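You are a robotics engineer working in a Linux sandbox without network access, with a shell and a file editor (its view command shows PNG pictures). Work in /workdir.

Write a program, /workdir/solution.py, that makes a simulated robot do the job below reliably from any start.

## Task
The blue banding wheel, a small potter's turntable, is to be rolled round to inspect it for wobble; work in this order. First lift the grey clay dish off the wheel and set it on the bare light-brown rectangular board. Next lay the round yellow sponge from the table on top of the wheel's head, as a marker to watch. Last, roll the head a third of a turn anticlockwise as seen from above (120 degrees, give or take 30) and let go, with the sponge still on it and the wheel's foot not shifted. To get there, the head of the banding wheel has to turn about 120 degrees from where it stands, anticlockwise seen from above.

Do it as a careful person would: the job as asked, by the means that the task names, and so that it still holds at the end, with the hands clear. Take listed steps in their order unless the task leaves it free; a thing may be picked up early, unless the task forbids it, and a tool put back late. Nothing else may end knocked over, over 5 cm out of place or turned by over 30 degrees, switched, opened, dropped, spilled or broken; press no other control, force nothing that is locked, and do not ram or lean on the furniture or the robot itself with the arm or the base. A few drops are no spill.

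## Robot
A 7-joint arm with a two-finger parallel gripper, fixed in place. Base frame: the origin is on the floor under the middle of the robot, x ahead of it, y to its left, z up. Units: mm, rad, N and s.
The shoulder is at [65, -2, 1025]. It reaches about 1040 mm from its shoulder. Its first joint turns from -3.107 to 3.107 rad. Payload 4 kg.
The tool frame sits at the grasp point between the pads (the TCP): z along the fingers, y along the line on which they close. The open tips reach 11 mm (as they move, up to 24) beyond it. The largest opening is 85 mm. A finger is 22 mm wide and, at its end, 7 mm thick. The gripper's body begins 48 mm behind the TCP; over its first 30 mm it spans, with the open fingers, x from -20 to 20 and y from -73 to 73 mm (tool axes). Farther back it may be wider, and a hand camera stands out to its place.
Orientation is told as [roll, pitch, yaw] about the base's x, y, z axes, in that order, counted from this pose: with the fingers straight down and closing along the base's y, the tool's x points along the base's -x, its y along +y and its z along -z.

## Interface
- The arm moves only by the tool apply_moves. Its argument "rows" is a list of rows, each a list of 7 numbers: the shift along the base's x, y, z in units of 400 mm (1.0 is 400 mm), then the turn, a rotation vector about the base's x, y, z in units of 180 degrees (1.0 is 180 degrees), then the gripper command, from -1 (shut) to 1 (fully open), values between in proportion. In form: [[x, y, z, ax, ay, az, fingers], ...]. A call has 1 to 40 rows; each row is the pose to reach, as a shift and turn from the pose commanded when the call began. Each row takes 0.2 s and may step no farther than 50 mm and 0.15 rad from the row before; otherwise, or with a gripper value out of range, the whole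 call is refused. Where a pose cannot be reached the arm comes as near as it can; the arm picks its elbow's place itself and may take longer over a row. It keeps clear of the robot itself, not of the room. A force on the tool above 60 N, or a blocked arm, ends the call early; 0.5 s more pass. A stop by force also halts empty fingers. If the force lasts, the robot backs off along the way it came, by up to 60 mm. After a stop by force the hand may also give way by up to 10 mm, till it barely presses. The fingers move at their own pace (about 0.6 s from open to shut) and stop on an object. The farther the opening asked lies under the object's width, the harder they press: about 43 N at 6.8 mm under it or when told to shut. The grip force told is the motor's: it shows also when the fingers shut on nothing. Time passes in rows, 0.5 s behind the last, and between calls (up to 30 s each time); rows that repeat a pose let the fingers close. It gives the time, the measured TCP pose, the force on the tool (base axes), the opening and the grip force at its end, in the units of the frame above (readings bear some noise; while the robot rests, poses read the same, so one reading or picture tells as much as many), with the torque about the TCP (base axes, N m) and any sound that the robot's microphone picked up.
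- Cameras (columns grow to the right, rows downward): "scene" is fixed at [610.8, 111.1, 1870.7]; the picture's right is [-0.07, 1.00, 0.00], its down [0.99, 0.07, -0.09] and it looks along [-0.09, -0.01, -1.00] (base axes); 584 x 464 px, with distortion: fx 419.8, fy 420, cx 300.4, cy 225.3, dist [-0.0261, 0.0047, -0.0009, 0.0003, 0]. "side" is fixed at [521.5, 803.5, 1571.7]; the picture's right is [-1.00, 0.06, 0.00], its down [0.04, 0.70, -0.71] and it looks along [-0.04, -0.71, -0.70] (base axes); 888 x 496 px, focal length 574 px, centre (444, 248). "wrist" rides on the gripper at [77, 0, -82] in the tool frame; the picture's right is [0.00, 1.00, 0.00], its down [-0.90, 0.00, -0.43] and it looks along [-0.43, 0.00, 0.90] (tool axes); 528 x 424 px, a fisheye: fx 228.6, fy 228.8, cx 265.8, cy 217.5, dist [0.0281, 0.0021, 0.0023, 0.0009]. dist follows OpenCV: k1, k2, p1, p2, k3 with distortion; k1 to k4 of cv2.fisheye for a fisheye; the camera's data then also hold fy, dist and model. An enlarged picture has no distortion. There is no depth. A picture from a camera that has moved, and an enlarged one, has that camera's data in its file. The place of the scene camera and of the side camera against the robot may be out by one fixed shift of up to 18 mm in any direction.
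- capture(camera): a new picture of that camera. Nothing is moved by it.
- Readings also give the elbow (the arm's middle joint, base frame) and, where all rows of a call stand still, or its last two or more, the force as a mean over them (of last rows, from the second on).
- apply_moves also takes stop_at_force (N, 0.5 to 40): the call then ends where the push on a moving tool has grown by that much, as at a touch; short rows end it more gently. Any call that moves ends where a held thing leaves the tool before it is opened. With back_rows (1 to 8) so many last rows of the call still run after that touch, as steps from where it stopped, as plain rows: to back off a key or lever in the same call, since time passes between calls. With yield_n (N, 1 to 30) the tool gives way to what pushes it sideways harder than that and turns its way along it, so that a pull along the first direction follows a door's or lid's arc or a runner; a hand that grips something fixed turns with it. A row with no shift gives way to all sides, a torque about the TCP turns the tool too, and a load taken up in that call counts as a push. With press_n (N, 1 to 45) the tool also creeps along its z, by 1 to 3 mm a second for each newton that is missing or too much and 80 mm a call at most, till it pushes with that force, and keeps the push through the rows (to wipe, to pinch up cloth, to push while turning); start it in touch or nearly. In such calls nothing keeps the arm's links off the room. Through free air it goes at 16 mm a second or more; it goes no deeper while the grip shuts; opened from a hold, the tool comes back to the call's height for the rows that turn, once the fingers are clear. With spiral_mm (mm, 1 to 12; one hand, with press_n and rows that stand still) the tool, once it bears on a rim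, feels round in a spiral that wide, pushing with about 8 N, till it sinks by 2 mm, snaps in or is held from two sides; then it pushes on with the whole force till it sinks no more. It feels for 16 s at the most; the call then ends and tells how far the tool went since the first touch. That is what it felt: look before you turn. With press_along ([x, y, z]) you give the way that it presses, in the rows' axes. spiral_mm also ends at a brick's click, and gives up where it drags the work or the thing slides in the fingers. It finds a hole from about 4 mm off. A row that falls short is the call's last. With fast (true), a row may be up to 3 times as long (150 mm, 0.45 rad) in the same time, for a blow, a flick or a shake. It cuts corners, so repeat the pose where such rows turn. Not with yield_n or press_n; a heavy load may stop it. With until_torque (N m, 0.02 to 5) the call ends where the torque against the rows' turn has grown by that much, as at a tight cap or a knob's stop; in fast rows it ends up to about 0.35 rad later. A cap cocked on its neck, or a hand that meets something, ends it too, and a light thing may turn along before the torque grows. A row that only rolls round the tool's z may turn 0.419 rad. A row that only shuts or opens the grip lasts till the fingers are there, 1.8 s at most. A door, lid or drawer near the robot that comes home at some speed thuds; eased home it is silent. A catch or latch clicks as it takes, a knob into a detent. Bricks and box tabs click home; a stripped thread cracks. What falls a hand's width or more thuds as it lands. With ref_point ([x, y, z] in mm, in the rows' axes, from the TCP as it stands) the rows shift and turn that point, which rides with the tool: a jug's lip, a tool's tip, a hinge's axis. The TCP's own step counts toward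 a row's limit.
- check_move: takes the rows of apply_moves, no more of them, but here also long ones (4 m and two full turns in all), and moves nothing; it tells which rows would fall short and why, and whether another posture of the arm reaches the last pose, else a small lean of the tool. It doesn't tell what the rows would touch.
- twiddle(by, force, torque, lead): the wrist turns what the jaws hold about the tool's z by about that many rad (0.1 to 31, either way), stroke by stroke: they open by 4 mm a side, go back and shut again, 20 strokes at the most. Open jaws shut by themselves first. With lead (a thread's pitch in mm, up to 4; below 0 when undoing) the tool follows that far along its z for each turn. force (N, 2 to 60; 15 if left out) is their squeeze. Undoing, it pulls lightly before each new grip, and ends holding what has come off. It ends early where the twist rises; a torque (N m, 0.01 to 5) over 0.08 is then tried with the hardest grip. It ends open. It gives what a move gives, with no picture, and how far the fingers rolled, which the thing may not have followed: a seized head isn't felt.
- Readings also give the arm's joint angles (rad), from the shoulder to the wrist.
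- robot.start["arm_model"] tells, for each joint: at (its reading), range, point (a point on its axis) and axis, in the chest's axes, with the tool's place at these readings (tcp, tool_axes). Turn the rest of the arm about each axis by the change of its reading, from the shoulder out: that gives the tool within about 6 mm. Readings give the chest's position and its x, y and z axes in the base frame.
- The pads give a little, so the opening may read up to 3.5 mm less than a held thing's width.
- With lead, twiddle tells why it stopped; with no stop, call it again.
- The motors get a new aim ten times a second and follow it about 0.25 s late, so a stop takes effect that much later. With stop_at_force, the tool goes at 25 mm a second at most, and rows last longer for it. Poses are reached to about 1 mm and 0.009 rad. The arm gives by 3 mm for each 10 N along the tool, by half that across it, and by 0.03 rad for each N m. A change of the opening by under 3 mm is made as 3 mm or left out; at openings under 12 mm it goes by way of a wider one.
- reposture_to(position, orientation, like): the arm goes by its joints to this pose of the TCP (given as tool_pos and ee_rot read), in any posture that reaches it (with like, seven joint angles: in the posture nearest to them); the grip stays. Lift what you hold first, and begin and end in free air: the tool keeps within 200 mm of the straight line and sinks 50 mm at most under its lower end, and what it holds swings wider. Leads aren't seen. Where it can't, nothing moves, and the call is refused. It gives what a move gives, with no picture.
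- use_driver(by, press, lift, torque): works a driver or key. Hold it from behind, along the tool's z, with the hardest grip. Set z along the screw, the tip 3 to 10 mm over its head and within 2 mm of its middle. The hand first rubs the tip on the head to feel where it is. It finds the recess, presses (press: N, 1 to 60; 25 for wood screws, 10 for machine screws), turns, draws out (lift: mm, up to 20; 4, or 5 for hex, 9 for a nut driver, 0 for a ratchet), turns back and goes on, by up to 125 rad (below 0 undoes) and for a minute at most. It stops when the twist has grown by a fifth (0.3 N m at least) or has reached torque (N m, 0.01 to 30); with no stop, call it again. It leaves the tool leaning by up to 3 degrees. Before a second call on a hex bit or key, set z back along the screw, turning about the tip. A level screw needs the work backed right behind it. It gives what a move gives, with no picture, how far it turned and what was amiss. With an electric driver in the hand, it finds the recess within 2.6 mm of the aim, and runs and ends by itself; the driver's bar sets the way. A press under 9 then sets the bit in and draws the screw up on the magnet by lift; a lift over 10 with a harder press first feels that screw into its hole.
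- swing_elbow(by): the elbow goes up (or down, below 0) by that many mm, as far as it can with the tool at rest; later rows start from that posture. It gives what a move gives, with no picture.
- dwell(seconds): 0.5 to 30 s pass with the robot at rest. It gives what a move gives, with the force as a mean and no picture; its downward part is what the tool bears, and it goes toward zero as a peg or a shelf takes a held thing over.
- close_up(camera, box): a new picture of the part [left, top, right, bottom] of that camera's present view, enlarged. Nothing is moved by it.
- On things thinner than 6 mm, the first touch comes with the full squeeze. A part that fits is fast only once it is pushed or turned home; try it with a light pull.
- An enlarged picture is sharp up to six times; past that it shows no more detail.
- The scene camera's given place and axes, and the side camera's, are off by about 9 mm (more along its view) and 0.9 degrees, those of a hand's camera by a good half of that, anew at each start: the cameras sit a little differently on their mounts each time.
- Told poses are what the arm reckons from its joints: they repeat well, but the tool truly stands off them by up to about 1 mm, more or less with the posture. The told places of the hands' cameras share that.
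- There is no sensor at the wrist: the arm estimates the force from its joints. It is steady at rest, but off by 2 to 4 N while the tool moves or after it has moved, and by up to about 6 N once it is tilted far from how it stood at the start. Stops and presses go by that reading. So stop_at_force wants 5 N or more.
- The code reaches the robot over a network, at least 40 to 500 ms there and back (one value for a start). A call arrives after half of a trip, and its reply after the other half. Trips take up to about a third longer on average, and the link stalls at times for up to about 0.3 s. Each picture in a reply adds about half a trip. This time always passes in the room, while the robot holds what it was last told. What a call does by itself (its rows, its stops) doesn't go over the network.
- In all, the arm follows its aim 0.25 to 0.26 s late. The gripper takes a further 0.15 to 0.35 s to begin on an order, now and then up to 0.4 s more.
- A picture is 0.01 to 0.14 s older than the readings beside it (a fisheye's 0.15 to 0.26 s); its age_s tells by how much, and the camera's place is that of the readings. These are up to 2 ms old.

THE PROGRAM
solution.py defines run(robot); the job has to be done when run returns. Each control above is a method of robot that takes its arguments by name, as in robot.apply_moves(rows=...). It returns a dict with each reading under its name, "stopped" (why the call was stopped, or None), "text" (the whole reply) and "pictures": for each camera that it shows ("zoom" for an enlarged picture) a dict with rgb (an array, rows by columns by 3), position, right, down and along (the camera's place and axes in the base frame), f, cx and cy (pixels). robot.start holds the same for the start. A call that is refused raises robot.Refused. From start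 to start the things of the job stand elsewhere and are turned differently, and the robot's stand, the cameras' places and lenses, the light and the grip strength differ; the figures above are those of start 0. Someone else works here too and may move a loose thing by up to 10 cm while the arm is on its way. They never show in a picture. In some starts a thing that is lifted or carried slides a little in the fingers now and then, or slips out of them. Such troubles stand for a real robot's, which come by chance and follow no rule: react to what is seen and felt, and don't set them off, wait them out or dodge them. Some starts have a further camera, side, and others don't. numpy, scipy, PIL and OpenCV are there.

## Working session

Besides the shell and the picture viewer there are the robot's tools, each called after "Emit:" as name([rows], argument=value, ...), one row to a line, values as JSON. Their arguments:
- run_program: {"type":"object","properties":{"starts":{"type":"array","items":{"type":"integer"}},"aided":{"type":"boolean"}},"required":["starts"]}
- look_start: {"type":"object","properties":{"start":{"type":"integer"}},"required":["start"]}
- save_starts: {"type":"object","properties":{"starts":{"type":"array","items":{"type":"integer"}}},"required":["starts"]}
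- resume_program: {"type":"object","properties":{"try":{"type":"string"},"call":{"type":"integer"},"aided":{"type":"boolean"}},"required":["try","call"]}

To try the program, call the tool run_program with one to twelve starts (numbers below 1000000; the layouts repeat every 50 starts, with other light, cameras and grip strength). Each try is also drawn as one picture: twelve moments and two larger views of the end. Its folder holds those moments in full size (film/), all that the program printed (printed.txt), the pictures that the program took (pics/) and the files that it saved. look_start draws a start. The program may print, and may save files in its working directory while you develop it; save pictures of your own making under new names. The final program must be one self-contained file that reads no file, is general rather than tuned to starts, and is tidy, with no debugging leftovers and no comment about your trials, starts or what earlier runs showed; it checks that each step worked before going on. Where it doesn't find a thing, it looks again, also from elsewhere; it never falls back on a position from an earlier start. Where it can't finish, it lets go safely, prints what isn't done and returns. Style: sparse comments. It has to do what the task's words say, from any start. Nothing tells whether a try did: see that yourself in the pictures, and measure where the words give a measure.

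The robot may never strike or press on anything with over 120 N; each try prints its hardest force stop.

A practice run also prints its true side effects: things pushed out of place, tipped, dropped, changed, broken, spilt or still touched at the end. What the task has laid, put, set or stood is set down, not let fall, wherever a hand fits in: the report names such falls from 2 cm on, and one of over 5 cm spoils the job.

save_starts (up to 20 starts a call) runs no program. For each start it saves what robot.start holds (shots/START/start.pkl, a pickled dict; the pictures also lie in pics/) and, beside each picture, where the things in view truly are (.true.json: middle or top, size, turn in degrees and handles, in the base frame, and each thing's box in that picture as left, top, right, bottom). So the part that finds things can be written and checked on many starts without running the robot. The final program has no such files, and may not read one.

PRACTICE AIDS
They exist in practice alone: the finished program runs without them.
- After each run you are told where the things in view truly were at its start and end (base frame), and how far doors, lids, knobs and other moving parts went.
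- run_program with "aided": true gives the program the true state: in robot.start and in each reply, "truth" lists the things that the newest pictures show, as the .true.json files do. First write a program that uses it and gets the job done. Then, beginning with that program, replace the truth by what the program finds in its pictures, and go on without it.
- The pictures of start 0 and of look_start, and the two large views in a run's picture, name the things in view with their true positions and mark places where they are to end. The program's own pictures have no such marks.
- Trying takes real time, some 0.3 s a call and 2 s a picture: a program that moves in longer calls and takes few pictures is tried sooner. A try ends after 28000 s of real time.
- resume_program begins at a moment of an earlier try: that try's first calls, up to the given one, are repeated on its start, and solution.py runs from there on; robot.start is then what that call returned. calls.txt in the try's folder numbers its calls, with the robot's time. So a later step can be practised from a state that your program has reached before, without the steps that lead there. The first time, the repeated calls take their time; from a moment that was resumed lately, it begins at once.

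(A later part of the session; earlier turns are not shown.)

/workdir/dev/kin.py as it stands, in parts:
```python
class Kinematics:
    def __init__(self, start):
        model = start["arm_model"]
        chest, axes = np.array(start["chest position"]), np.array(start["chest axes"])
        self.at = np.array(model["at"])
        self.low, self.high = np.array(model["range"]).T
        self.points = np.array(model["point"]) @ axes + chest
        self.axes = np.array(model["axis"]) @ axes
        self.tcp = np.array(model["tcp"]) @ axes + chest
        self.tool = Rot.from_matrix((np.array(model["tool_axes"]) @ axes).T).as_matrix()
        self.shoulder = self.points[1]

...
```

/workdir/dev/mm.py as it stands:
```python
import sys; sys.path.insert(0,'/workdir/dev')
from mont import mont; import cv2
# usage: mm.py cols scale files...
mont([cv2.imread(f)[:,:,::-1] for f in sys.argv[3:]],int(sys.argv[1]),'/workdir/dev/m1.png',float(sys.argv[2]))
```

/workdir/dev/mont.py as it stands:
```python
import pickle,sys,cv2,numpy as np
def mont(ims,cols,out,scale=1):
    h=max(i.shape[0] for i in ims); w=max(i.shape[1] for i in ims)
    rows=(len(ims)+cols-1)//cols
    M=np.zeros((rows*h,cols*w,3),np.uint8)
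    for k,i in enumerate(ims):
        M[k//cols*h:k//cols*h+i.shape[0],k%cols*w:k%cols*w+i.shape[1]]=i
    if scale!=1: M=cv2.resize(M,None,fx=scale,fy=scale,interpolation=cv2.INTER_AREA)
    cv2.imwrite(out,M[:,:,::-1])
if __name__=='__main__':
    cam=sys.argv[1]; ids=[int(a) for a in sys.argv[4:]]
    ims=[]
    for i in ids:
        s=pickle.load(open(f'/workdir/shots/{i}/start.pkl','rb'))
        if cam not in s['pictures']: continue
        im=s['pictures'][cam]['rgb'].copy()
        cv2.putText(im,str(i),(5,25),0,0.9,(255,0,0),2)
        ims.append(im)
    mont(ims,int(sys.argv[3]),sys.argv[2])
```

```bash
cd /workdir/runs; python3 - <<'E'
import re,numpy as np
for s in range(1,13):
    L=open(f'005_start{s}/printed.txt').read().split('\n')
    out=[];last=None
    for l in L:
        m=re.search(r'pos \[(.*?)\].*F \[(.*?)\] T .*gap (\S+) (\S+) .*stop (\S+)',l)
        if m: last=m
        m=re.search(r'TRUTH (g[1-6]|s[234]|p[01]) \[(.*?)\] (\d+) \[.*?\] \[(.*?)\]',l)
        if m:
            p=np.array(eval(last[1])); g=m[1][0]=='g'
            d=np.array(eval(m[2] if g else m[4]))-p
            if m[1] in('g1','g2','g3','g4','g5','s3','s4','p0'):
                out.append(f"{m[1]} {np.hypot(*d[:2]):.0f},{d[2]:.0f}"+(f" t{m[3]}" if g else '')+f" g{last[3]}"+(f"/{last[4]}" if m[1] in('g1','s3') else '')+(f" z{p[2]:.0f}{last[5][0]}" if m[1] in('g5',) else ''))
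    print(s,' | '.join(out), [l for l in L if 'refus' in l])
E
cd 005_start5; python3 /workdir/dev/mm.py 4 0.8 my_g2.png my_g3.png my_g4.png my_g5.png my_s0z.png my_s1z.png my_s4.png my_p4z.png
```

```text
1 g1 90,-20 t3 g5.2/41.7 | g2 88,-26 t8 g4.8 | g3 90,-25 t7 g4.8 | g4 89,-25 t7 g4.8 | g5 91,-20 t3 g5.2 z822s | s3 8,-7 g56.0/4.0 | s4 8,-8 g56.0 | p0 9,-8 g56.0 []
2 g1 91,-18 t2 g4.3/40.7 | g2 90,-25 t7 g4.0 | g3 90,-25 t7 g4.0 | g4 90,-26 t7 g4.0 | g5 91,-17 t1 g4.3 z817N | s3 9,-5 g55.9/4.6 | s4 10,-7 g55.9 | p0 10,-7 g55.9 []
3 g1 90,-18 t1 g4.8/22.2 | g2 90,-27 t7 g4.0 | g3 90,-25 t7 g4.0 | g4 90,-25 t7 g4.0 | g5 91,-21 t4 g4.0 z824s | s3 8,-6 g56.4/4.2 | s4 9,-7 g56.4 | p0 9,-7 g56.4 []
4 g1 90,-18 t2 g4.3/23.3 | g2 90,-26 t8 g4.0 | g3 89,-25 t7 g4.0 | g4 90,-25 t7 g4.0 | g5 90,-20 t3 g4.3 z822s | s3 8,-6 g53.5/5.4 | s4 8,-9 g53.5 | p0 8,-9 g53.5 []
5 g1 90,-18 t2 g4.6/36.5 | g2 88,-26 t7 g4.2 | g3 91,-46 t19 g4.9 | g4 94,-35 t11 g4.2 | g5 97,-20 t0 g4.6 z819s | s3 9,-7 g54.0/5.2 | s4 10,-8 g54.0 | p0 9,-8 g54.0 []
6 g1 90,-18 t2 g5.5/26.1 | g2 89,-26 t8 g4.8 | g3 89,-26 t7 g4.8 | g4 89,-25 t7 g4.8 | g5 90,-19 t3 g5.3 z821s | s3 8,-6 g56.9/4.9 | s4 9,-8 g56.4 | p0 9,-8 g56.4 []
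7 g1 91,-18 t2 g4.3/19.8 | g2 89,-26 t8 g4.1 | g3 90,-24 t7 g4.1 | g4 89,-25 t7 g4.1 | g5 90,-22 t5 g4.1 z825s | s3 7,-7 g56.8/3.8 | s4 8,-8 g56.8 | p0 8,-9 g56.8 []
8 g1 92,-19 t2 g5.6/27.2 | g2 90,-28 t8 g4.7 | g3 91,-26 t8 g4.7 | g4 93,-31 t9 g4.0 | g5 95,-21 t3 g4.3 z823s | s3 7,-6 g56.7/4.5 | s4 8,-8 g56.7 | p0 8,-9 g56.7 []
9 g1 91,-19 t2 g4.3/41.9 | g2 90,-26 t7 g4.1 | g3 91,-25 t7 g4.1 | g4 91,-25 t7 g4.1 | g5 91,-22 t4 g4.1 z824s | s3 8,-6 g55.7/4.4 | s4 9,-7 g55.7 | p0 9,-7 g55.7 []
10 g1 91,-18 t2 g4.4/25.1 | g2 90,-26 t7 g4.1 | g3 90,-25 t7 g4.1 | g4 90,-25 t7 g4.1 | g5 91,-17 t1 g4.8 z817s | s3 9,-6 g53.2/5.5 | s4 9,-7 g53.2 | p0 9,-8 g53.2 []
11 g1 90,-20 t3 g5.1/40.5 | g2 89,-26 t8 g4.8 | g3 89,-24 t7 g4.8 | g4 93,-28 t8 g3.9 | g5 95,-20 t3 g4.5 z821s | s3 8,-5 g56.4/4.1 | s4 9,-8 g56.1 | p0 9,-8 g56.1 []
12 g1 91,-19 t2 g5.6/30.4 | g2 89,-27 t8 g5.0 | g3 90,-26 t7 g5.0 | g4 89,-26 t7 g5.0 | g5 91,-17 t1 g5.6 z816N | s3 9,-6 g56.8/3.5 | s4 9,-8 g56.8 | p0 10,-7 g56.8 []
```

View /workdir/dev/m1.png

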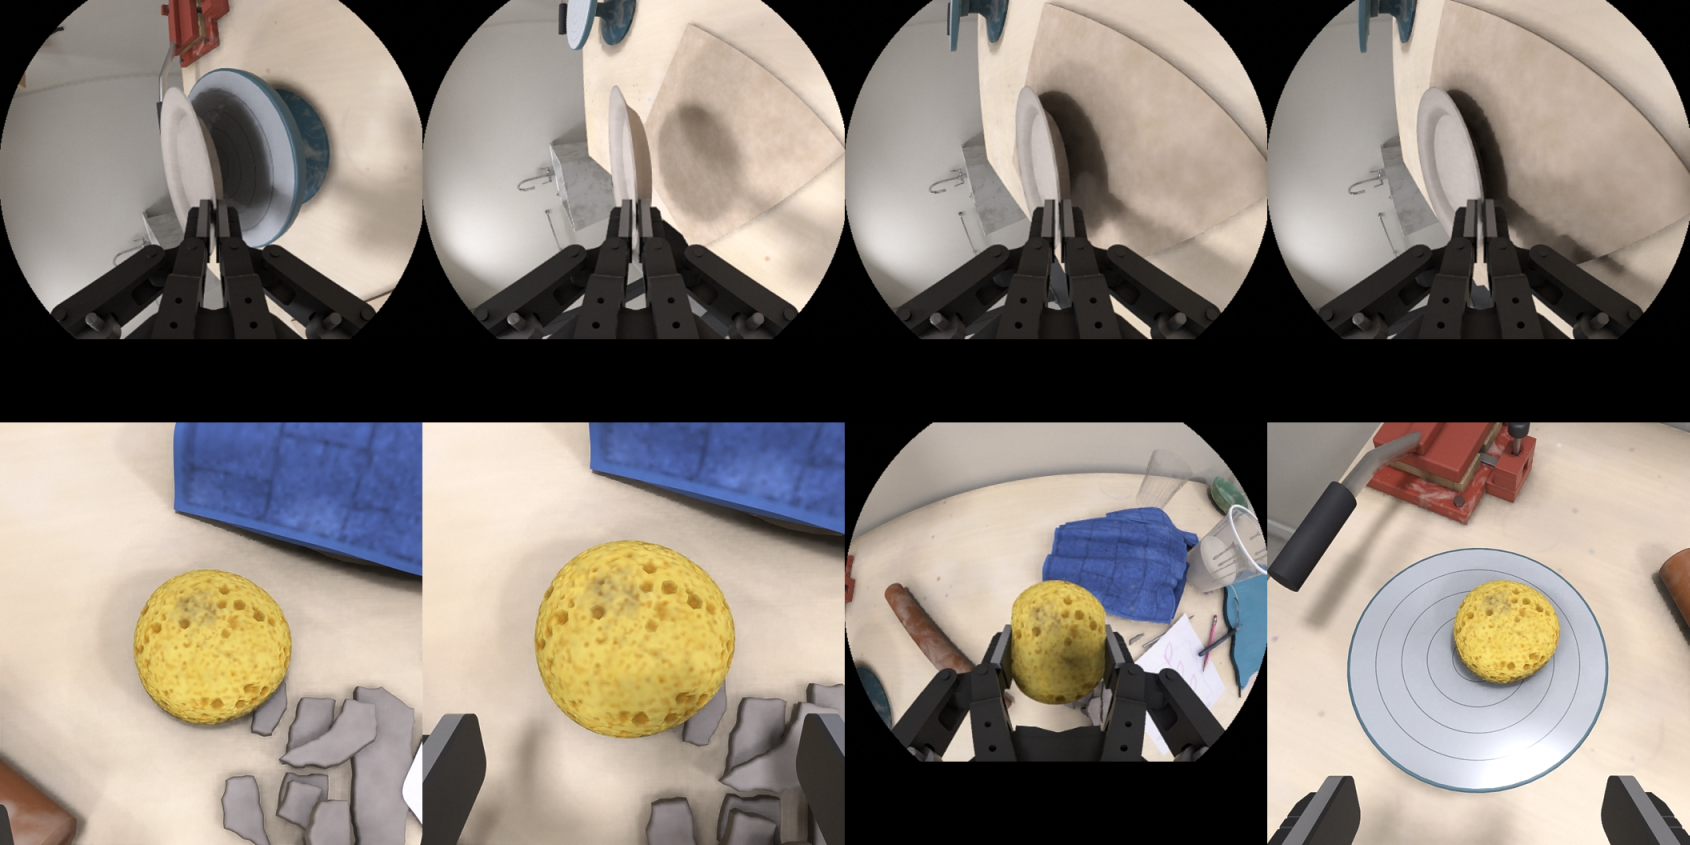

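```bash
cd /workdir; cat > dev/head.py <<'E'
"""Clear the banding wheel, lay the sponge on it and roll its head a third of a turn."""
import cv2
import numpy as np
from scipy import ndimage
from scipy.optimize import least_squares
from scipy.spatial.transform import Rotation as Rot

UP = np.array([0.0, 0.0, 1.0])
DOWN_POSE = np.diag([-1.0, 1.0, -1.0])
rad = np.radians

# Sizes of the things, mm.
HEAD_R, HEAD_FACE_R, WHEEL_H = 102.0, 99.2, 100.0
DISH_R, DISH_RIM_H, DISH_FLOOR_R, DISH_FLOOR_H = 84.5, 22.5, 56.0, 5.0
BOARD_HALF, BOARD_H = np.array([140.0, 120.0]), 7.0
SPONGE_R, SPONGE_MID_H = 38.0, 18.0


def radial(angle):
    angle = np.asarray(angle, float)
    return np.stack([np.cos(angle), np.sin(angle), 0 * angle], -1)


def bearing(v):
    return np.arctan2(v[1], v[0])


def wrap(angle):
    return (angle + np.pi) % (2 * np.pi) - np.pi


def apart(a, b):
    return np.hypot(a[0] - b[0], a[1] - b[1])


def at_height(p, z):
    return np.array([p[0], p[1], z])

E
cat > dev/view.py <<'E'

class View:
    """A picture with its camera. fix is the camera's true offset in its own axes (mm, rad)."""

    def __init__(self, picture, fix=np.zeros(6)):
        self.picture = picture
        self.log = np.log(picture["rgb"].astype(np.float32) + 8)
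        self.focal = np.array([picture["f"], picture.get("fy", picture["f"])])
        self.middle = np.array([picture["cx"], picture["cy"]])
        self.dist = np.array(picture.get("dist", np.zeros(5)), float)
        self.fisheye = picture.get("model") == "fisheye"
        self.told = Rot.from_matrix([picture["right"], picture["down"], picture["along"]]).as_matrix()
        self.correct(fix)

    def correct(self, fix):
        self.position = np.array(self.picture["position"]) + fix[:3] @ self.told
        self.axes = Rot.from_rotvec(fix[3:]).as_matrix() @ self.told

    def project(self, points):
        x, y, z = np.moveaxis((points - self.position) @ self.axes.T, -1, 0)
        k = self.dist
        if self.fisheye:
            r = np.hypot(x, y) + 1e-9
            t = np.arctan2(r, z)
            scale = t * np.polyval([*k[3::-1], 1], t * t) / r
            u, v, seen = x * scale, y * scale, t < 1.15
        else:
            u, v = x / np.maximum(z, 1), y / np.maximum(z, 1)
            r2 = u * u + v * v
            scale, seen = np.polyval([k[4], k[1], k[0], 1], r2), (z > 1) & (r2 < 4)
            u, v = (u * scale + 2 * k[2] * u * v + k[3] * (r2 + 2 * u * u),
                    v * scale + 2 * k[3] * u * v + k[2] * (r2 + 2 * v * v))
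        return np.where(seen[..., None], np.stack([u, v], -1) * self.focal + self.middle, -1e4)

    def rays(self, pixels):
        """Directions through pixels, in the camera's axes."""
        flat = ((pixels - self.middle) / self.focal).reshape(-1, 1, 2)
        undistort = cv2.fisheye.undistortPoints if self.fisheye else cv2.undistortPoints
        flat = undistort(flat, np.eye(3), self.dist).reshape(-1, 2)
        return np.c_[flat, np.ones(len(flat))]

    def on_plane(self, rays, z):
        rays = rays @ self.axes
        return self.position + rays * ((z - self.position[2]) / rays[:, 2:])

    def sample(self, pixels, blur=0.7):
        """Log colours at a grid of pixels, and which of them lie in the picture."""
        pixels = pixels.astype(np.float32)
        inside = ((pixels > 1) & (pixels < np.array(self.log.shape[1::-1]) - 2)).all(-1)
        image = cv2.GaussianBlur(self.log, (0, 0), blur)
        return cv2.remap(image, pixels, None, cv2.INTER_LINEAR, borderMode=cv2.BORDER_REPLICATE), inside

    def plan(self, centre, half, step):
        """The level plane through centre as seen from above: log colours, validity, points."""
        span = np.arange(-half, half + step / 2, step)
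        points = centre + np.stack([*np.meshgrid(span, span), np.zeros((len(span),) * 2)], -1)
        pixels_per_step = self.focal[0] * step / np.linalg.norm(centre - self.position)
        return *self.sample(self.project(points), max(0.6, 0.45 * pixels_per_step)), points

    def edges(self, points, outward, channel, reach, least):
        """The steepest outward fall of a colour channel within reach px of an outline's points.

        Gives the rays through the edges, px per mm across them and the points' indices."""
        at = self.project(points)
        tangent = self.project(points + np.cross(UP, outward)) - at
        normal = tangent[:, ::-1] * [1, -1] / (np.linalg.norm(tangent, axis=1, keepdims=True) + 1e-9)
        scale = ((self.project(points + outward) - at) * normal).sum(1)
        normal *= np.sign(scale)[:, None]
        offsets = np.arange(-reach - 1, reach + 1.01, 0.5)
        colours, inside = self.sample(at[:, None] + offsets[:, None] * normal[:, None])
        profile = colours @ channel
        fall = profile[:, :-2] - profile[:, 2:]
        peak = fall[:, 1:-1].argmax(1) + 1
        before, top, after = (fall[np.arange(len(at)), peak + i] for i in (-1, 0, 1))
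        good = np.flatnonzero(inside.all(1) & (top > least) & (top >= before) & (top >= after))
        shift = offsets[peak + 1] + 0.25 * (before - after) / np.minimum(before - 2 * top + after, -1e-6)
        if not len(good):
            return np.zeros((0, 3)), np.zeros(0), good
        return self.rays((at + shift[:, None] * normal)[good]), np.abs(scale[good]), good

E
cat > dev/data.py <<'E'
import pickle,glob,json,os
def rundir(s): return '/workdir/runs/004_start0' if s==0 else f'/workdir/runs/005_start{s}'
def pic(s,tag): return pickle.load(open(f'{rundir(s)}/my_{tag}.pkl','rb'))
def tru(s,tag): return pickle.load(open(f'{rundir(s)}/my_{tag.rstrip("z")}_truth.pkl','rb'))
def start(s): return pickle.load(open(f'/workdir/shots/{s}/start.pkl','rb'))
def start_truth(s): return {t['name']:t for t in json.load(open(f'/workdir/shots/{s}/pics/000_scene.true.json'))['things']}
E
cat > dev/t1.py <<'E'
for f in ('head','view','data'): exec(open(f'/workdir/dev/{f}.py').read())
import sys; sys.path.insert(0,'/workdir/dev'); from mont import mont
np.set_printoptions(precision=2,suppress=True,linewidth=200)
ims=[]
for s in range(1,13):
    ims.append(pic(s,['v0z','v1z','v2z'][s%3])['rgb'])
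mont(ims,4,'/workdir/dev/m1.png',0.8)
for s in range(20):
    st=start(s); T=start_truth(s); v=View(st['pictures']['scene'])
    def col(c,half):
        a,ok,_=v.plan(np.array(c,float),half,3); return np.median(a[ok],0)
    B=np.array(T['spare board']['centre']); W=np.array(T['banding wheel']['top']); S=np.array(T['round sponge']['centre'])
    tb=col((B+W)/2*[1,1,0]+[0,0,780],300)
    print(s,'table',np.exp(tb)-8,'board',col(B,60)-tb,'dish',col(W,30)-tb,'sponge',col(S,15)-tb)
E
python3 dev/t1.py
```

```text
0 table [196.88 182.65 169.89] board [-0.07 -0.09 -0.1 ] dish [-0.11 -0.08 -0.02] sponge [-0.03 -0.09 -0.67]
1 table [253.23 233.59 218.1 ] board [-0.05 -0.08 -0.08] dish [-0.13 -0.11 -0.05] sponge [-0.09 -0.17 -0.75]
2 table [202.76 186.8  172.2 ] board [-0.03 -0.05 -0.05] dish [-0.12 -0.09 -0.03] sponge [ 0.01 -0.05 -0.65]
3 table [163.01 152.52 143.38] board [-0.02 -0.05 -0.06] dish [-0.11 -0.08 -0.03] sponge [ 0.01 -0.06 -0.6 ]
4 table [200.25 175.92 156.24] board [0.03 0.02 0.01] dish [-0.11 -0.08 -0.01] sponge [-0.09 -0.15 -0.73]
5 table [234.59 218.42 203.56] board [-0.02 -0.04 -0.05] dish [-0.1  -0.06 -0.01] sponge [-0.09 -0.16 -0.72]
6 table [183.85 165.82 148.12] board [-0.06 -0.08 -0.09] dish [-0.11 -0.08 -0.02] sponge [-0.04 -0.1  -0.66]
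7 table [186.39 167.38 156.66] board [-0.01 -0.01 -0.02] dish [-0.11 -0.07 -0.01] sponge [-0.07 -0.13 -0.68]
8 table [215.07 190.04 168.33] board [-0.06 -0.08 -0.09] dish [-0.16 -0.13 -0.08] sponge [-0.16 -0.22 -0.8 ]
9 table [201.91 189.   183.46] board [-0.03 -0.04 -0.08] dish [-0.07 -0.03  0.  ] sponge [ 0.01 -0.04 -0.64]
10 table [195.61 180.7  158.4 ] board [-0.1  -0.13 -0.14] dish [-0.15 -0.12 -0.06] sponge [-0.12 -0.18 -0.76]
11 table [185.81 169.25 156.08] board [-0.01 -0.03 -0.03] dish [-0.11 -0.07 -0.01] sponge [-0.08 -0.14 -0.72]
12 table [204.86 189.81 166.98] board [-0.04 -0.06 -0.08] dish [-0.19 -0.17 -0.11] sponge [-0.11 -0.2  -0.76]
13 table [215.8  196.69 169.32] board [-0.05 -0.07 -0.07] dish [-0.1  -0.07 -0.01] sponge [-0.02 -0.08 -0.69]
14 table [202.48 179.41 161.59] board [-0.03 -0.05 -0.06] dish [-0.16 -0.13 -0.07] sponge [-0.03 -0.1  -0.71]
15 table [177.01 159.94 148.24] board [ 0.01  0.   -0.02] dish [-0.06 -0.02  0.03] sponge [ 0.01 -0.04 -0.66]
16 table [178.45 157.15 141.39] board [ 0.01 -0.   -0.02] dish [-0.09 -0.05  0.  ] sponge [ 0.05 -0.   -0.61]
17 table [166.06 148.86 132.39] board [-0.03 -0.05 -0.06] dish [-0.14 -0.11 -0.05] sponge [-0.05 -0.11 -0.72]
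18 table [239.92 217.98 200.29] board [-0.08 -0.11 -0.12] dish [-0.12 -0.1  -0.04] sponge [-0.05 -0.12 -0.71]
19 table [193.16 169.62 145.88] board [-0.05 -0.06 -0.08] dish [-0.09 -0.05 -0.  ] sponge [ 0.01 -0.04 -0.65]
```

View /workdir/dev/m1.png

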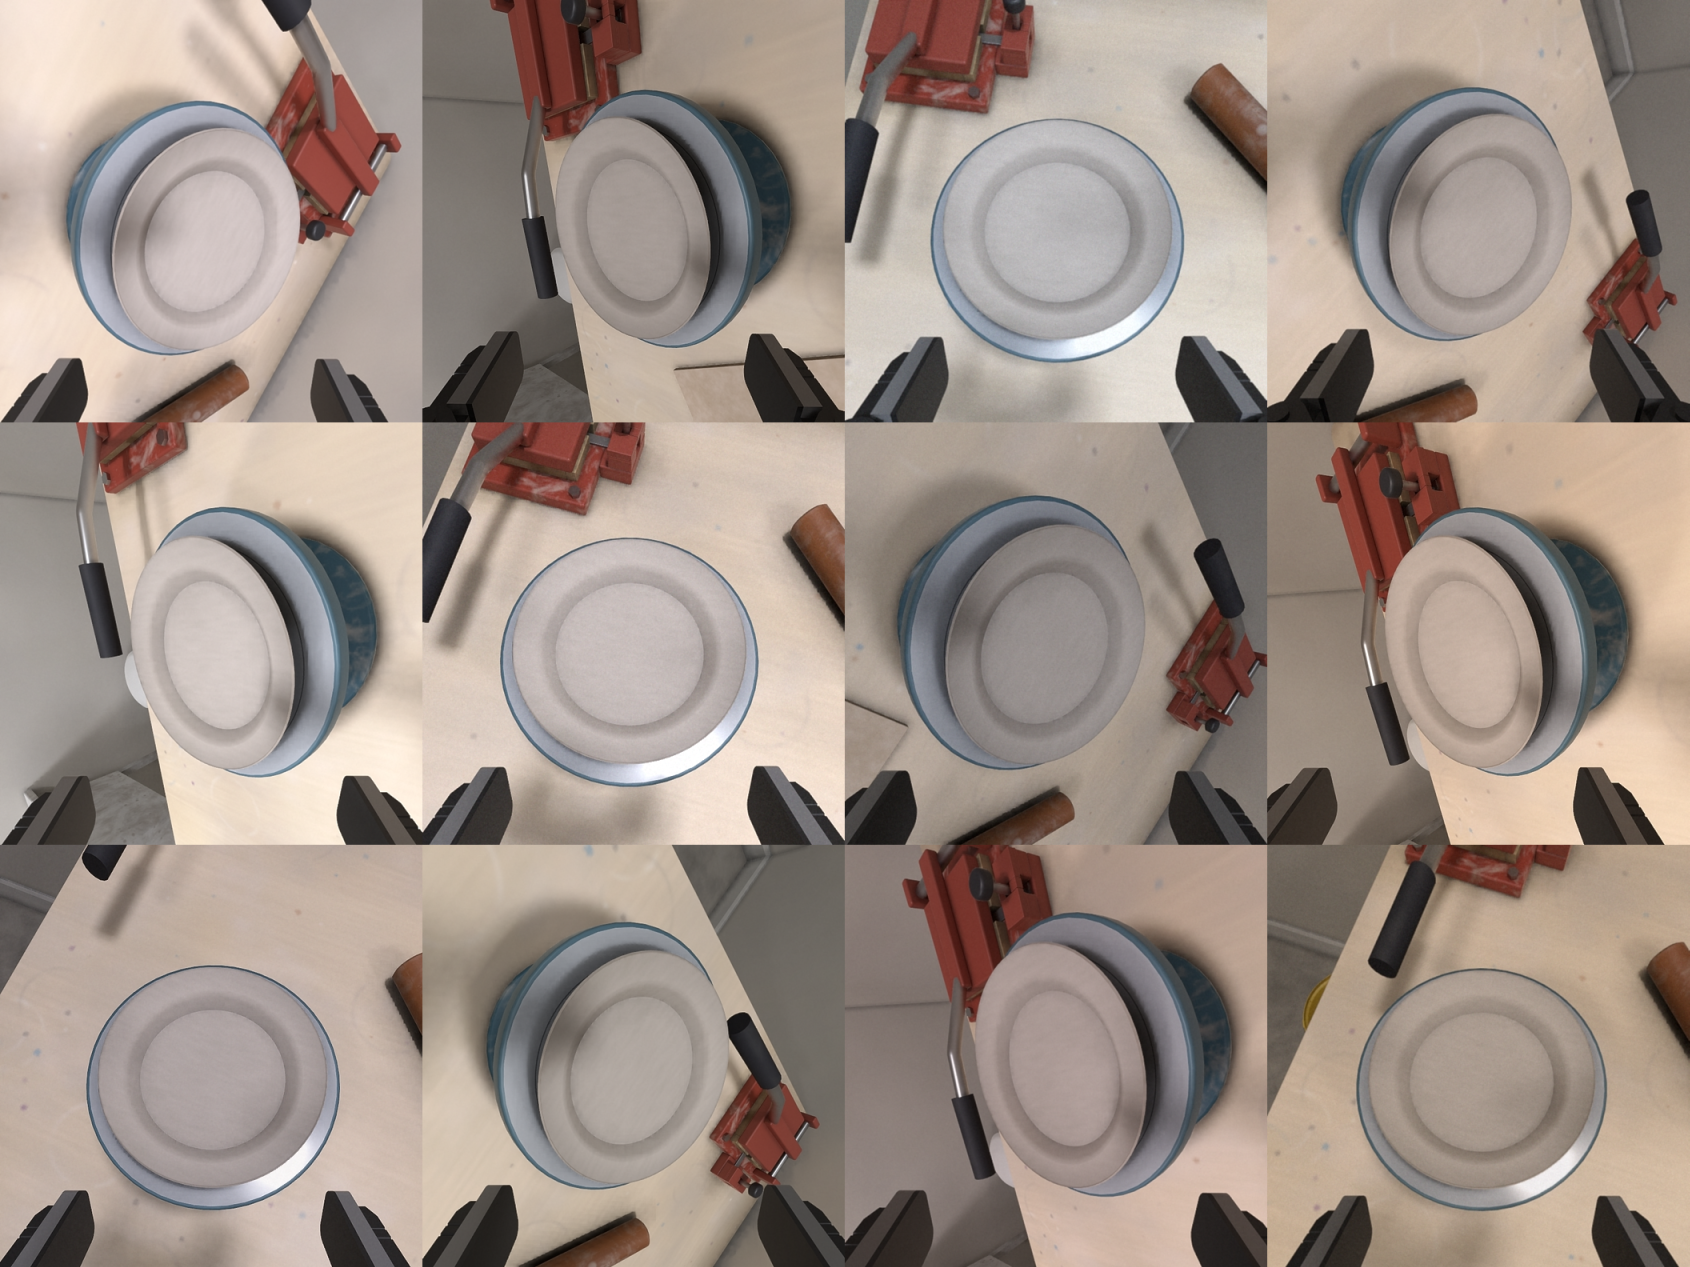

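```bash
cd /workdir; cat > dev/rings.py <<'E'

GREY, RED, BLUE = np.ones(3) / 3, np.array([1.0, 0, 0]), np.array([0, 0, 1.0])
# An outline: radius, height, the channel that falls outward across it, a clear fall's size.
HEAD_FACE = (HEAD_FACE_R, 0.0, RED, 0.08)
HEAD_SIDE = (HEAD_R, -4.0, BLUE - RED, 0.06)
DISH_FLOOR = (DISH_FLOOR_R, DISH_FLOOR_H, GREY, 0.015)
DISH_RIM_ON_HEAD = (DISH_R, DISH_RIM_H, RED - BLUE, 0.02)


def falls(colours, valid, channel, clear):
    """The direction in which a channel falls, at a length that levels off at 1."""
    image = (colours @ channel).astype(np.float32)
    gx, gy = (-cv2.Sobel(image, cv2.CV_32F, *d) / 8 for d in ((1, 0), (0, 1)))
    weight = cv2.erode(valid.astype(np.uint8), np.ones((3, 3))) / (np.hypot(gx, gy) + clear / 2)
    return (gx * weight).astype(np.float32), (gy * weight).astype(np.float32)


def correlate(field, points, outward, step):
    """At each place, how well a field of falls agrees with an outline around it."""
    half = int(np.abs(points[:, :2]).max() / step) + 2
    cols, rows = (np.rint(points[:, :2] / step).astype(int) + half).T
    score = 0
    for part, along in zip(field, outward.T):
        kernel = np.zeros((2 * half + 1,) * 2, np.float32)
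        np.add.at(kernel, (rows, cols), along / len(points))
        score = score + cv2.filter2D(part, -1, kernel, borderType=cv2.BORDER_CONSTANT)
    return score


def search_rings(view, rings, near, span, heights, step):
    """The best place for concentric rings within span of near, and its score."""
    outward = radial(np.linspace(0, 2 * np.pi, 240, endpoint=False))
    best = (None, -1.0)
    for z in heights:
        score = 0
        for r, h, channel, clear in rings:
            colours, valid, points = view.plan(at_height(near, z + h), span + HEAD_R + 10, step)
            score = score + correlate(falls(colours, valid, channel, clear), r * outward, outward, step)
        score[np.linalg.norm(points[..., :2] - near[:2], axis=-1) > span] = -1
        peak = np.unravel_index(score.argmax(), score.shape)
        if score[peak] / len(rings) > best[1]:
            best = (at_height(points[peak], z), score[peak] / len(rings))
    return best


def ring_misfit(view, ring, rays, scale, centre):
    points = view.on_plane(rays, centre[2] + ring[1])
    return (np.linalg.norm(points[:, :2] - centre[:2], axis=1) - ring[0]) * scale


def fit_rings(view, rings, centre, free_height=False):
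    """Refine a centre. Gives it, the share of the outline that fits and the edges that do."""
    outward = radial(np.linspace(0, 2 * np.pi, 120, endpoint=False))
    free = 3 if free_height else 2
    for reach in (5, 3, 2):
        found = [(ring, *view.edges(centre + ring[0] * outward + ring[1] * UP, outward, ring[2],
                                    reach, ring[3] / 2)[:2]) for ring in rings]
        if sum(len(edge[1]) for edge in found) < 20:
            return centre, 0.0, []

        def misfit(x):
            return np.concatenate([ring_misfit(view, *edge, np.r_[x, centre[free:]]) for edge in found])
        fit = least_squares(misfit, centre[:free], loss="cauchy", f_scale=reach / 5)
        centre = np.r_[fit.x, centre[free:]]
    close = [np.abs(ring_misfit(view, *edge, centre)) < 1.0 for edge in found]
    found = [(ring, rays[ok], scale[ok]) for (ring, rays, scale), ok in zip(found, close)]
    return centre, np.mean([ok.sum() for ok in close]) / len(outward), found

E
cat > dev/t2.py <<'E'
for f in ('head','view','rings','data'): exec(open(f'/workdir/dev/{f}.py').read())
import time
np.set_printoptions(precision=1,suppress=True,linewidth=200)
for s in range(20):
    st=start(s); T=start_truth(s); W=np.array(T['banding wheel']['top']); out=[]
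    for cam in ('scene','side'):
        v=View(st['pictures'][cam]); t=time.time()
        c,sc=search_rings(v,[HEAD_SIDE,HEAD_FACE],np.array([500.,0,0]),700,np.arange(725,1026,20),3)
        out.append(f'{c-W} {sc:.2f} {time.time()-t:.1f}s')
    print(s,*out)
for s in range(13):
    W=np.array(start_truth(s)['banding wheel']['top']); out=[]
    for t in ('v0','v1','v2'):
        v=View(pic(s,t))
        c,sc=search_rings(v,[HEAD_FACE,DISH_FLOOR],W+[20,30,0],130,np.arange(840,921,5),2)
        v=View(pic(s,t+'z'))
        c1,s1,_=fit_rings(v,[HEAD_FACE],c,True); c2,s2,_=fit_rings(v,[DISH_FLOOR],c,True); c3,s3,_=fit_rings(v,[DISH_RIM_ON_HEAD],c,True)
        out.append(f'{sc:.2f} {c1-W} {s1:.2f} {c2-c1} {s2:.2f} {c3-c1} {s3:.2f} |')
    print(s,*out)
E
python3 dev/t2.py
```

```text
0 [ -1.   1. -15.] 0.59 1.9s [-10.  -8.   5.] 0.47 1.8s
1 [  6.  -4. -15.] 0.54 1.8s [ 21. -10.   5.] 0.36 1.8s
2 [ 21.   9. -15.] 0.42 1.8s [ 12.   6. -15.] 0.46 1.8s
3 [-7. 22.  5.] 0.54 1.7s [ 2. -2.  5.] 0.40 1.8s
4 [ -6.  -9. -15.] 0.61 1.8s [ 12. -24. -15.] 0.46 1.9s
5 [ -5. -11. -15.] 0.56 1.7s [1. 7. 5.] 0.48 1.8s
6 [  4.  27. -15.] 0.59 1.7s [ -8.   6. -15.] 0.48 1.8s
7 [ -9.   2. -15.] 0.43 1.7s [-9. -7.  5.] 0.32 1.8s
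8 [-13.  12. -15.] 0.59 1.7s [-10.  -9.   5.] 0.46 1.8s
9 [  6.   5. -15.] 0.62 1.7s [  0.  14. -15.] 0.37 1.9s
10 [-20.  25.   5.] 0.64 1.7s [  1. -11.   5.] 0.43 1.8s
11 [ -6.   8. -15.] 0.52 1.7s [15.  5.  5.] 0.44 1.8s
12 [ 20.  13. -15.] 0.62 1.7s [  8.  -2. -15.] 0.28 1.8s
13 [ 19.  -2. -15.] 0.62 1.7s [  4.  22. -15.] 0.47 1.8s
14 [ -1. -13. -15.] 0.58 1.7s [-10.   2.   5.] 0.26 1.8s
15 [6. 5. 5.] 0.63 1.7s [  3.  20. -15.] 0.39 1.8s
16 [ 5. -1.  5.] 0.57 1.7s [ -1. -16. -15.] 0.46 1.8s
17 [-6.  5.  5.] 0.65 1.8s [0. 8. 5.] 0.42 1.8s
18 [ 15.  -4. -35.] 0.55 1.8s [12. -1.  5.] 0.40 1.9s
19 [ -2.  13. -15.] 0.66 1.8s [16. 10.  5.] 0.43 1.8s
0 0.69 [ 7.4  4.3 -2.8] 1.00 [-1.8 -0.6  4.7] 1.00 [-1.  -0.2 -1.1] 0.84 | 0.63 [-3.5  5.8 -8.2] 0.64 [-2.6 -0.8  3.4] 1.00 [-1.6 -0.5 -1.3] 0.57 | 0.61 [ 5.7  5.8 -4. ] 0.57 [ 0.6 -3.3  3.3] 1.00 [ 0.4 -2.2 -1.9] 0.31 |
1 0.73 [-4.8  0.6 -9.6] 1.00 [-1.2  0.   4.8] 1.00 [-0.3  0.2 -0.6] 0.93 | 0.63 [ 5.3 -9.  -5.8] 0.64 [-3.6 -0.3  5.1] 1.00 [-2.1 -0.1 -1.5] 0.55 | 0.60 [-5.6  6.3 -0.6] 0.60 [ 0.2 -3.2  2.7] 0.90 [ 0.2 -1.9 -1.5] 0.28 |
2 0.79 [-138.9  -97.9  249.4] 0.00 [ 140.   100.2 -255.6] 1.00 [ 140.8  100.5 -261.1] 0.90 | 0.64 [ 4.5  3.9 -9.9] 0.65 [-2.9 -0.6  3.9] 1.00 [-1.9 -0.2 -1.2] 0.56 | 0.66 [ -2.6   9.1 -10.1] 0.52 [ 0.9 -4.   4.7] 1.00 [ 0.9 -1.9 -1.9] 0.39 |
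3 0.73 [ 3.3 -0.9 -5.3] 1.00 [-1.2 -0.1  4.7] 1.00 [-0.5  0.  -1. ] 0.82 | 0.62 [ 5.5  3.2 -3.2] 0.64 [-3.1 -0.2  4. ] 1.00 [-1.7  0.1 -1.4] 0.54 | 0.59 [ 0.3  3.7 -6.5] 0.61 [ 0.8 -3.5  3.8] 1.00 [ 0.5 -1.9 -1.8] 0.44 |
4 0.76 [  8.9   1.  -10.8] 1.00 [-1.5 -0.4  4.8] 1.00 [-0.9 -0.1 -0.8] 0.85 | 0.65 [  6.7   4.9 -10.6] 0.65 [-3.  -1.3  4.5] 1.00 [-1.9 -0.8 -1. ] 0.58 | 0.60 [  1.9   7.4 -10.6] 0.59 [ 0.7 -3.1  3. ] 1.00 [ 0.6 -2.3 -1.7] 0.53 |
5 0.73 [-2.2 -0.2  1.8] 1.00 [-1.5 -0.2  4.6] 1.00 [-0.7  0.  -1. ] 0.90 | 0.59 [-3.2  0.4  1.2] 0.64 [-2.9 -0.4  3.7] 1.00 [-1.7 -0.2 -1.3] 0.55 | 0.61 [-1.7 -1.7  0.6] 0.60 [ 0.8 -3.3  3.3] 1.00 [ 0.6 -2.2 -1.8] 0.50 |
6 0.74 [ 1.8  3.6 -0.7] 1.00 [-1.5 -0.7  4.7] 1.00 [-0.7 -0.3 -1. ] 0.90 | 0.64 [-0.9  1.8 -2.9] 0.64 [-2.5 -0.6  3.1] 1.00 [-1.5 -0.4 -1.3] 0.54 | 0.59 [ 2.1  3.5 -0.3] 0.55 [ 1.6 -3.7  4.4] 1.00 [ 0.8 -2.2 -2.1] 0.47 |
7 0.72 [-2.8  3.3  6.6] 1.00 [-1.5 -0.5  4.6] 0.99 [-0.7 -0.2 -0.9] 0.84 | 0.61 [-9.  -1.8  1.5] 0.65 [-2.6 -0.6  3.5] 1.00 [-1.6 -0.4 -1. ] 0.56 | 0.59 [ 1.5 -2.6  5.5] 0.60 [ 0.7 -3.2  3.3] 0.99 [ 0.6 -2.1 -1.7] 0.46 |
8 0.77 [-2.2 11.1 -1.2] 1.00 [-1.3 -0.6  4.6] 1.00 [-0.4 -0.3 -0.9] 0.83 | 0.66 [-9.  -3.5 -7.7] 0.67 [-2.6  0.1  3.4] 1.00 [-1.7  0.3 -1.1] 0.57 | 0.64 [0.8 7.5 5.6] 0.59 [ 0.2 -4.3  4.6] 1.00 [ 1.8 -4.1  2.8] 0.33 |
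9 0.77 [ 1.2  1.6 -6.3] 1.00 [-1.4 -0.5  4.8] 1.00 [-0.7 -0.1 -0.6] 0.89 | 0.64 [ 4.3 -2.  -6.1] 0.66 [-3.1 -1.1  4.4] 1.00 [-1.8 -0.6 -1.2] 0.56 | 0.64 [-0.5  5.3 -2.7] 0.60 [ 0.8 -3.2  3. ] 1.00 [ 0.6 -2.1 -1.6] 0.55 |
10 0.71 [ 1.2 -1.1  1.1] 1.00 [-1.4 -0.6  4.6] 1.00 [-0.7 -0.2 -1. ] 0.88 | 0.60 [-1.6  2.1  0.6] 0.64 [-2.8 -0.8  3.6] 1.00 [-1.7 -0.4 -1.2] 0.55 | 0.59 [ 1.2 -2.4 -2. ] 0.60 [ 0.8 -3.6  3.8] 1.00 [ 0.4 -1.7  0. ] 0.28 |
11 0.75 [ 1.6 -3.4  9.4] 0.99 [-1.5 -0.2  4.4] 1.00 [-0.5  0.1 -1.1] 0.81 | 0.64 [-4.2  2.   7.1] 0.62 [-3.  -0.6  3.9] 1.00 [-1.7 -0.4 -1.7] 0.54 | 0.62 [ 3.9 -9.7  3.7] 0.60 [ 0.1 -3.1  3. ] 0.99 [ 0.2 -1.9 -1.7] 0.26 |
12 0.69 [ 1.3 -1.7 -8. ] 1.00 [-1.5 -0.5  4.8] 1.00 [-0.7 -0.1 -0.8] 0.94 | 0.63 [ 7.7 -0.9 -4.6] 0.57 [-2.8 -0.8  3.4] 1.00 [-1.8 -0.5 -1.7] 0.52 | 0.54 [-1.4  4.9 -5. ] 0.59 [ 0.2 -3.3  3.2] 1.00 [ 0.  -2.5 -1.5] 0.47 |
```

```bash
cd /workdir; sed -i 's/84.5, 22.5, 56.0, 5.0/84.8, 22.0, 54.7, 4.5/' dev/head.py; cat > dev/t3.py <<'E'
for f in ('head','view','rings','data'): exec(open(f'/workdir/dev/{f}.py').read())
np.set_printoptions(precision=1,suppress=True,linewidth=200)
G=[]
for s in range(13):
    W=np.array(start_truth(s)['banding wheel']['top']); obs=[]
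    for t in ('v0','v1','v2'):
        v=View(pic(s,t))
        c,sc=search_rings(v,[HEAD_FACE,DISH_FLOOR],W+[20,30,0],130,np.arange(840,921,4),2)
        v=View(pic(s,t+'z'))
        c,s1,e=fit_rings(v,[HEAD_FACE,DISH_FLOOR,DISH_RIM_ON_HEAD],c,True)
        obs+=[(v,k,ee[1],ee[2]) for k,ee in enumerate(e)]
    def mis(x,free):
        g=x[9:] if free else [HEAD_FACE_R,DISH_FLOOR_R,DISH_FLOOR_H,DISH_R,DISH_RIM_H]
        rings=[(g[0],0),(g[1],g[2]),(g[3],g[4])]; out=[]
        for v,k,r,sc in obs:
            v.correct(x[:6]); out.append(ring_misfit(v,rings[k],r,sc,x[6:9]))
        return np.concatenate(out+[x[:3]/4*.5,x[3:6]/.008*.5])
    f=least_squares(mis,np.r_[np.zeros(6),c,HEAD_FACE_R,DISH_FLOOR_R,DISH_FLOOR_H,DISH_R,DISH_RIM_H],args=(1,),loss='cauchy',f_scale=1,x_scale='jac')
    g=least_squares(mis,np.r_[np.zeros(6),c],args=(0,),loss='cauchy',f_scale=1,x_scale='jac')
    print(s,f.x[:3],np.degrees(f.x[3:6]),f.x[6:9]-W,f.x[9:],f'{np.std(f.fun):.2f}','|',g.x[:3],np.degrees(g.x[3:6]),g.x[6:9]-W,f'{np.std(g.fun):.2f}')
    G.append(f.x[9:])
print(np.mean(G,0).round(2).tolist(),np.std(G,0))
E
python3 dev/t3.py
```

```text
0 [ -0.  -31.3 218. ] [ 1.2 -1.   0.4] [-2.  -0.8  0.8] [15.2  8.5  0.8 13.   3.3] 1.32 | [ 0.7 10.3 -6.8] [ 0.2 -0.6  0. ] [-3.1 -2.5  1.7] 0.84
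1 [  0.2 -39.7 260.7] [ 0. -0.  0.] [ 1.5 -0.9 -1.8] [ 0.5  0.3 -0.2  0.5  0.1] 1.49 | [ 4.  -2.5 -8.8] [-0.5 -0.  -0. ] [-1.  -2.7  0.3] 1.01
2 [ -0.3 -27.7 190.4] [-0.4 -0.3 -0.2] [-1.5  1.1 -0.9] [25.6 14.2  1.6 21.8  5.7] 1.13 | [-1.7  5.4 -9.9] [-0.4 -0.5  0.1] [-2.5  0.8 -1.3] 0.75
3 [  0.2 -31.1 206.2] [0.2 0.2 0.2] [ 1.   1.2 -1.7] [20.5 11.3  1.1 17.5  4.6] 1.20 | [-1.2  2.4 -5.4] [-0.   0.2 -0.1] [-0.1  0.7 -0.7] 0.42
4 [ -0.4 -36.3 256. ] [0. 0. 0.] [17625.8 11940.8     3.1] [21291.5 21291.5     0.  21291.5     0. ] 1.55 | [ -1.3   3.9 -13.3] [ 0.4 -0.  -0.3] [ 0.9 -1.9  0.5] 0.62
5 [ -0.3 -31.9 214. ] [ 0.1 -0.4  0.3] [-1.7 -1.3 -1.1] [17.6  9.7  1.  15.   4. ] 1.29 | [-0.7 -1.5  2. ] [ 0.3 -0.1  0. ] [-2.1  0.2 -0.7] 0.42
6 [  0.2 -29.4 203.9] [-0.2 -0.2 -0.3] [ 0.   1.4 -0.6] [21.3 11.8  0.9 18.2  4.7] 1.17 | [ 2.   1.4 -0.7] [ 0.3 -0.1 -0.3] [-0.1  0.4 -0.9] 0.48
7 [ -0.2 -39.  259.4] [10.9 -2.7  0. ] [-1.9  0.6 -0.9] [ 0.5  0.3 -0.1  0.4 -0. ] 1.58 | [ 3.6 -0.1  6.2] [ 0.5 -0.2  0.2] [-2.7 -1.3 -0.9] 0.61
8 [  2.2 -27.8 188.9] [-0.3 -0.1 -0.4] [-2.6  0.3 -0.9] [26.9 14.9  1.5 23.1  5.7] 1.37 | [11.8  2.   2.4] [-0.6  0.3  0.7] [-0.6  1.1 -2.2] 1.33
9 [  0.2 -33.1 216.9] [ 0.4 -0.2  0.1] [ 1.4 -0.5 -1.4] [16.1  8.9  0.8 13.8  3.6] 1.24 | [ 3.8 -0.7 -6.9] [0.3 0.2 0. ] [ 0.5 -1.9 -0.2] 0.41
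10 [  0.2 -38.4 259.9] [ 0.1 -0.1 -0. ] [-1.4 -0.5 -1.3] [ 0.3  0.2 -0.   0.3  0. ] 1.47 | [-1.4  0.8  1.4] [ 0.4 -0.1  0.1] [-1.5 -0.9 -1.4] 0.49
11 [  0.2 -37.9 258.9] [ 0. -0. -0.] [ 0.5 -1.5  0. ] [ 0.3  0.2 -0.1  0.3 -0. ] 1.51 | [-3.5  3.   7.5] [ 0.1 -0.5 -0.5] [-0.8 -2.8  1.5] 0.83
12 [  0.6 -26.6 171.9] [-0.2  0.6  0.1] [ 1.2 -0.4 -1.4] [33.  18.2  1.4 28.3  6.9] 1.11 | [ 0.5 -3.1 -7.9] [0.3 0.3 0.1] [ 1.5 -0.4 -0.5] 0.56
[1651.48, 1645.38, 0.67, 1649.51, 2.96] [5669.6 5671.3    0.7 5670.2    2.5]
```

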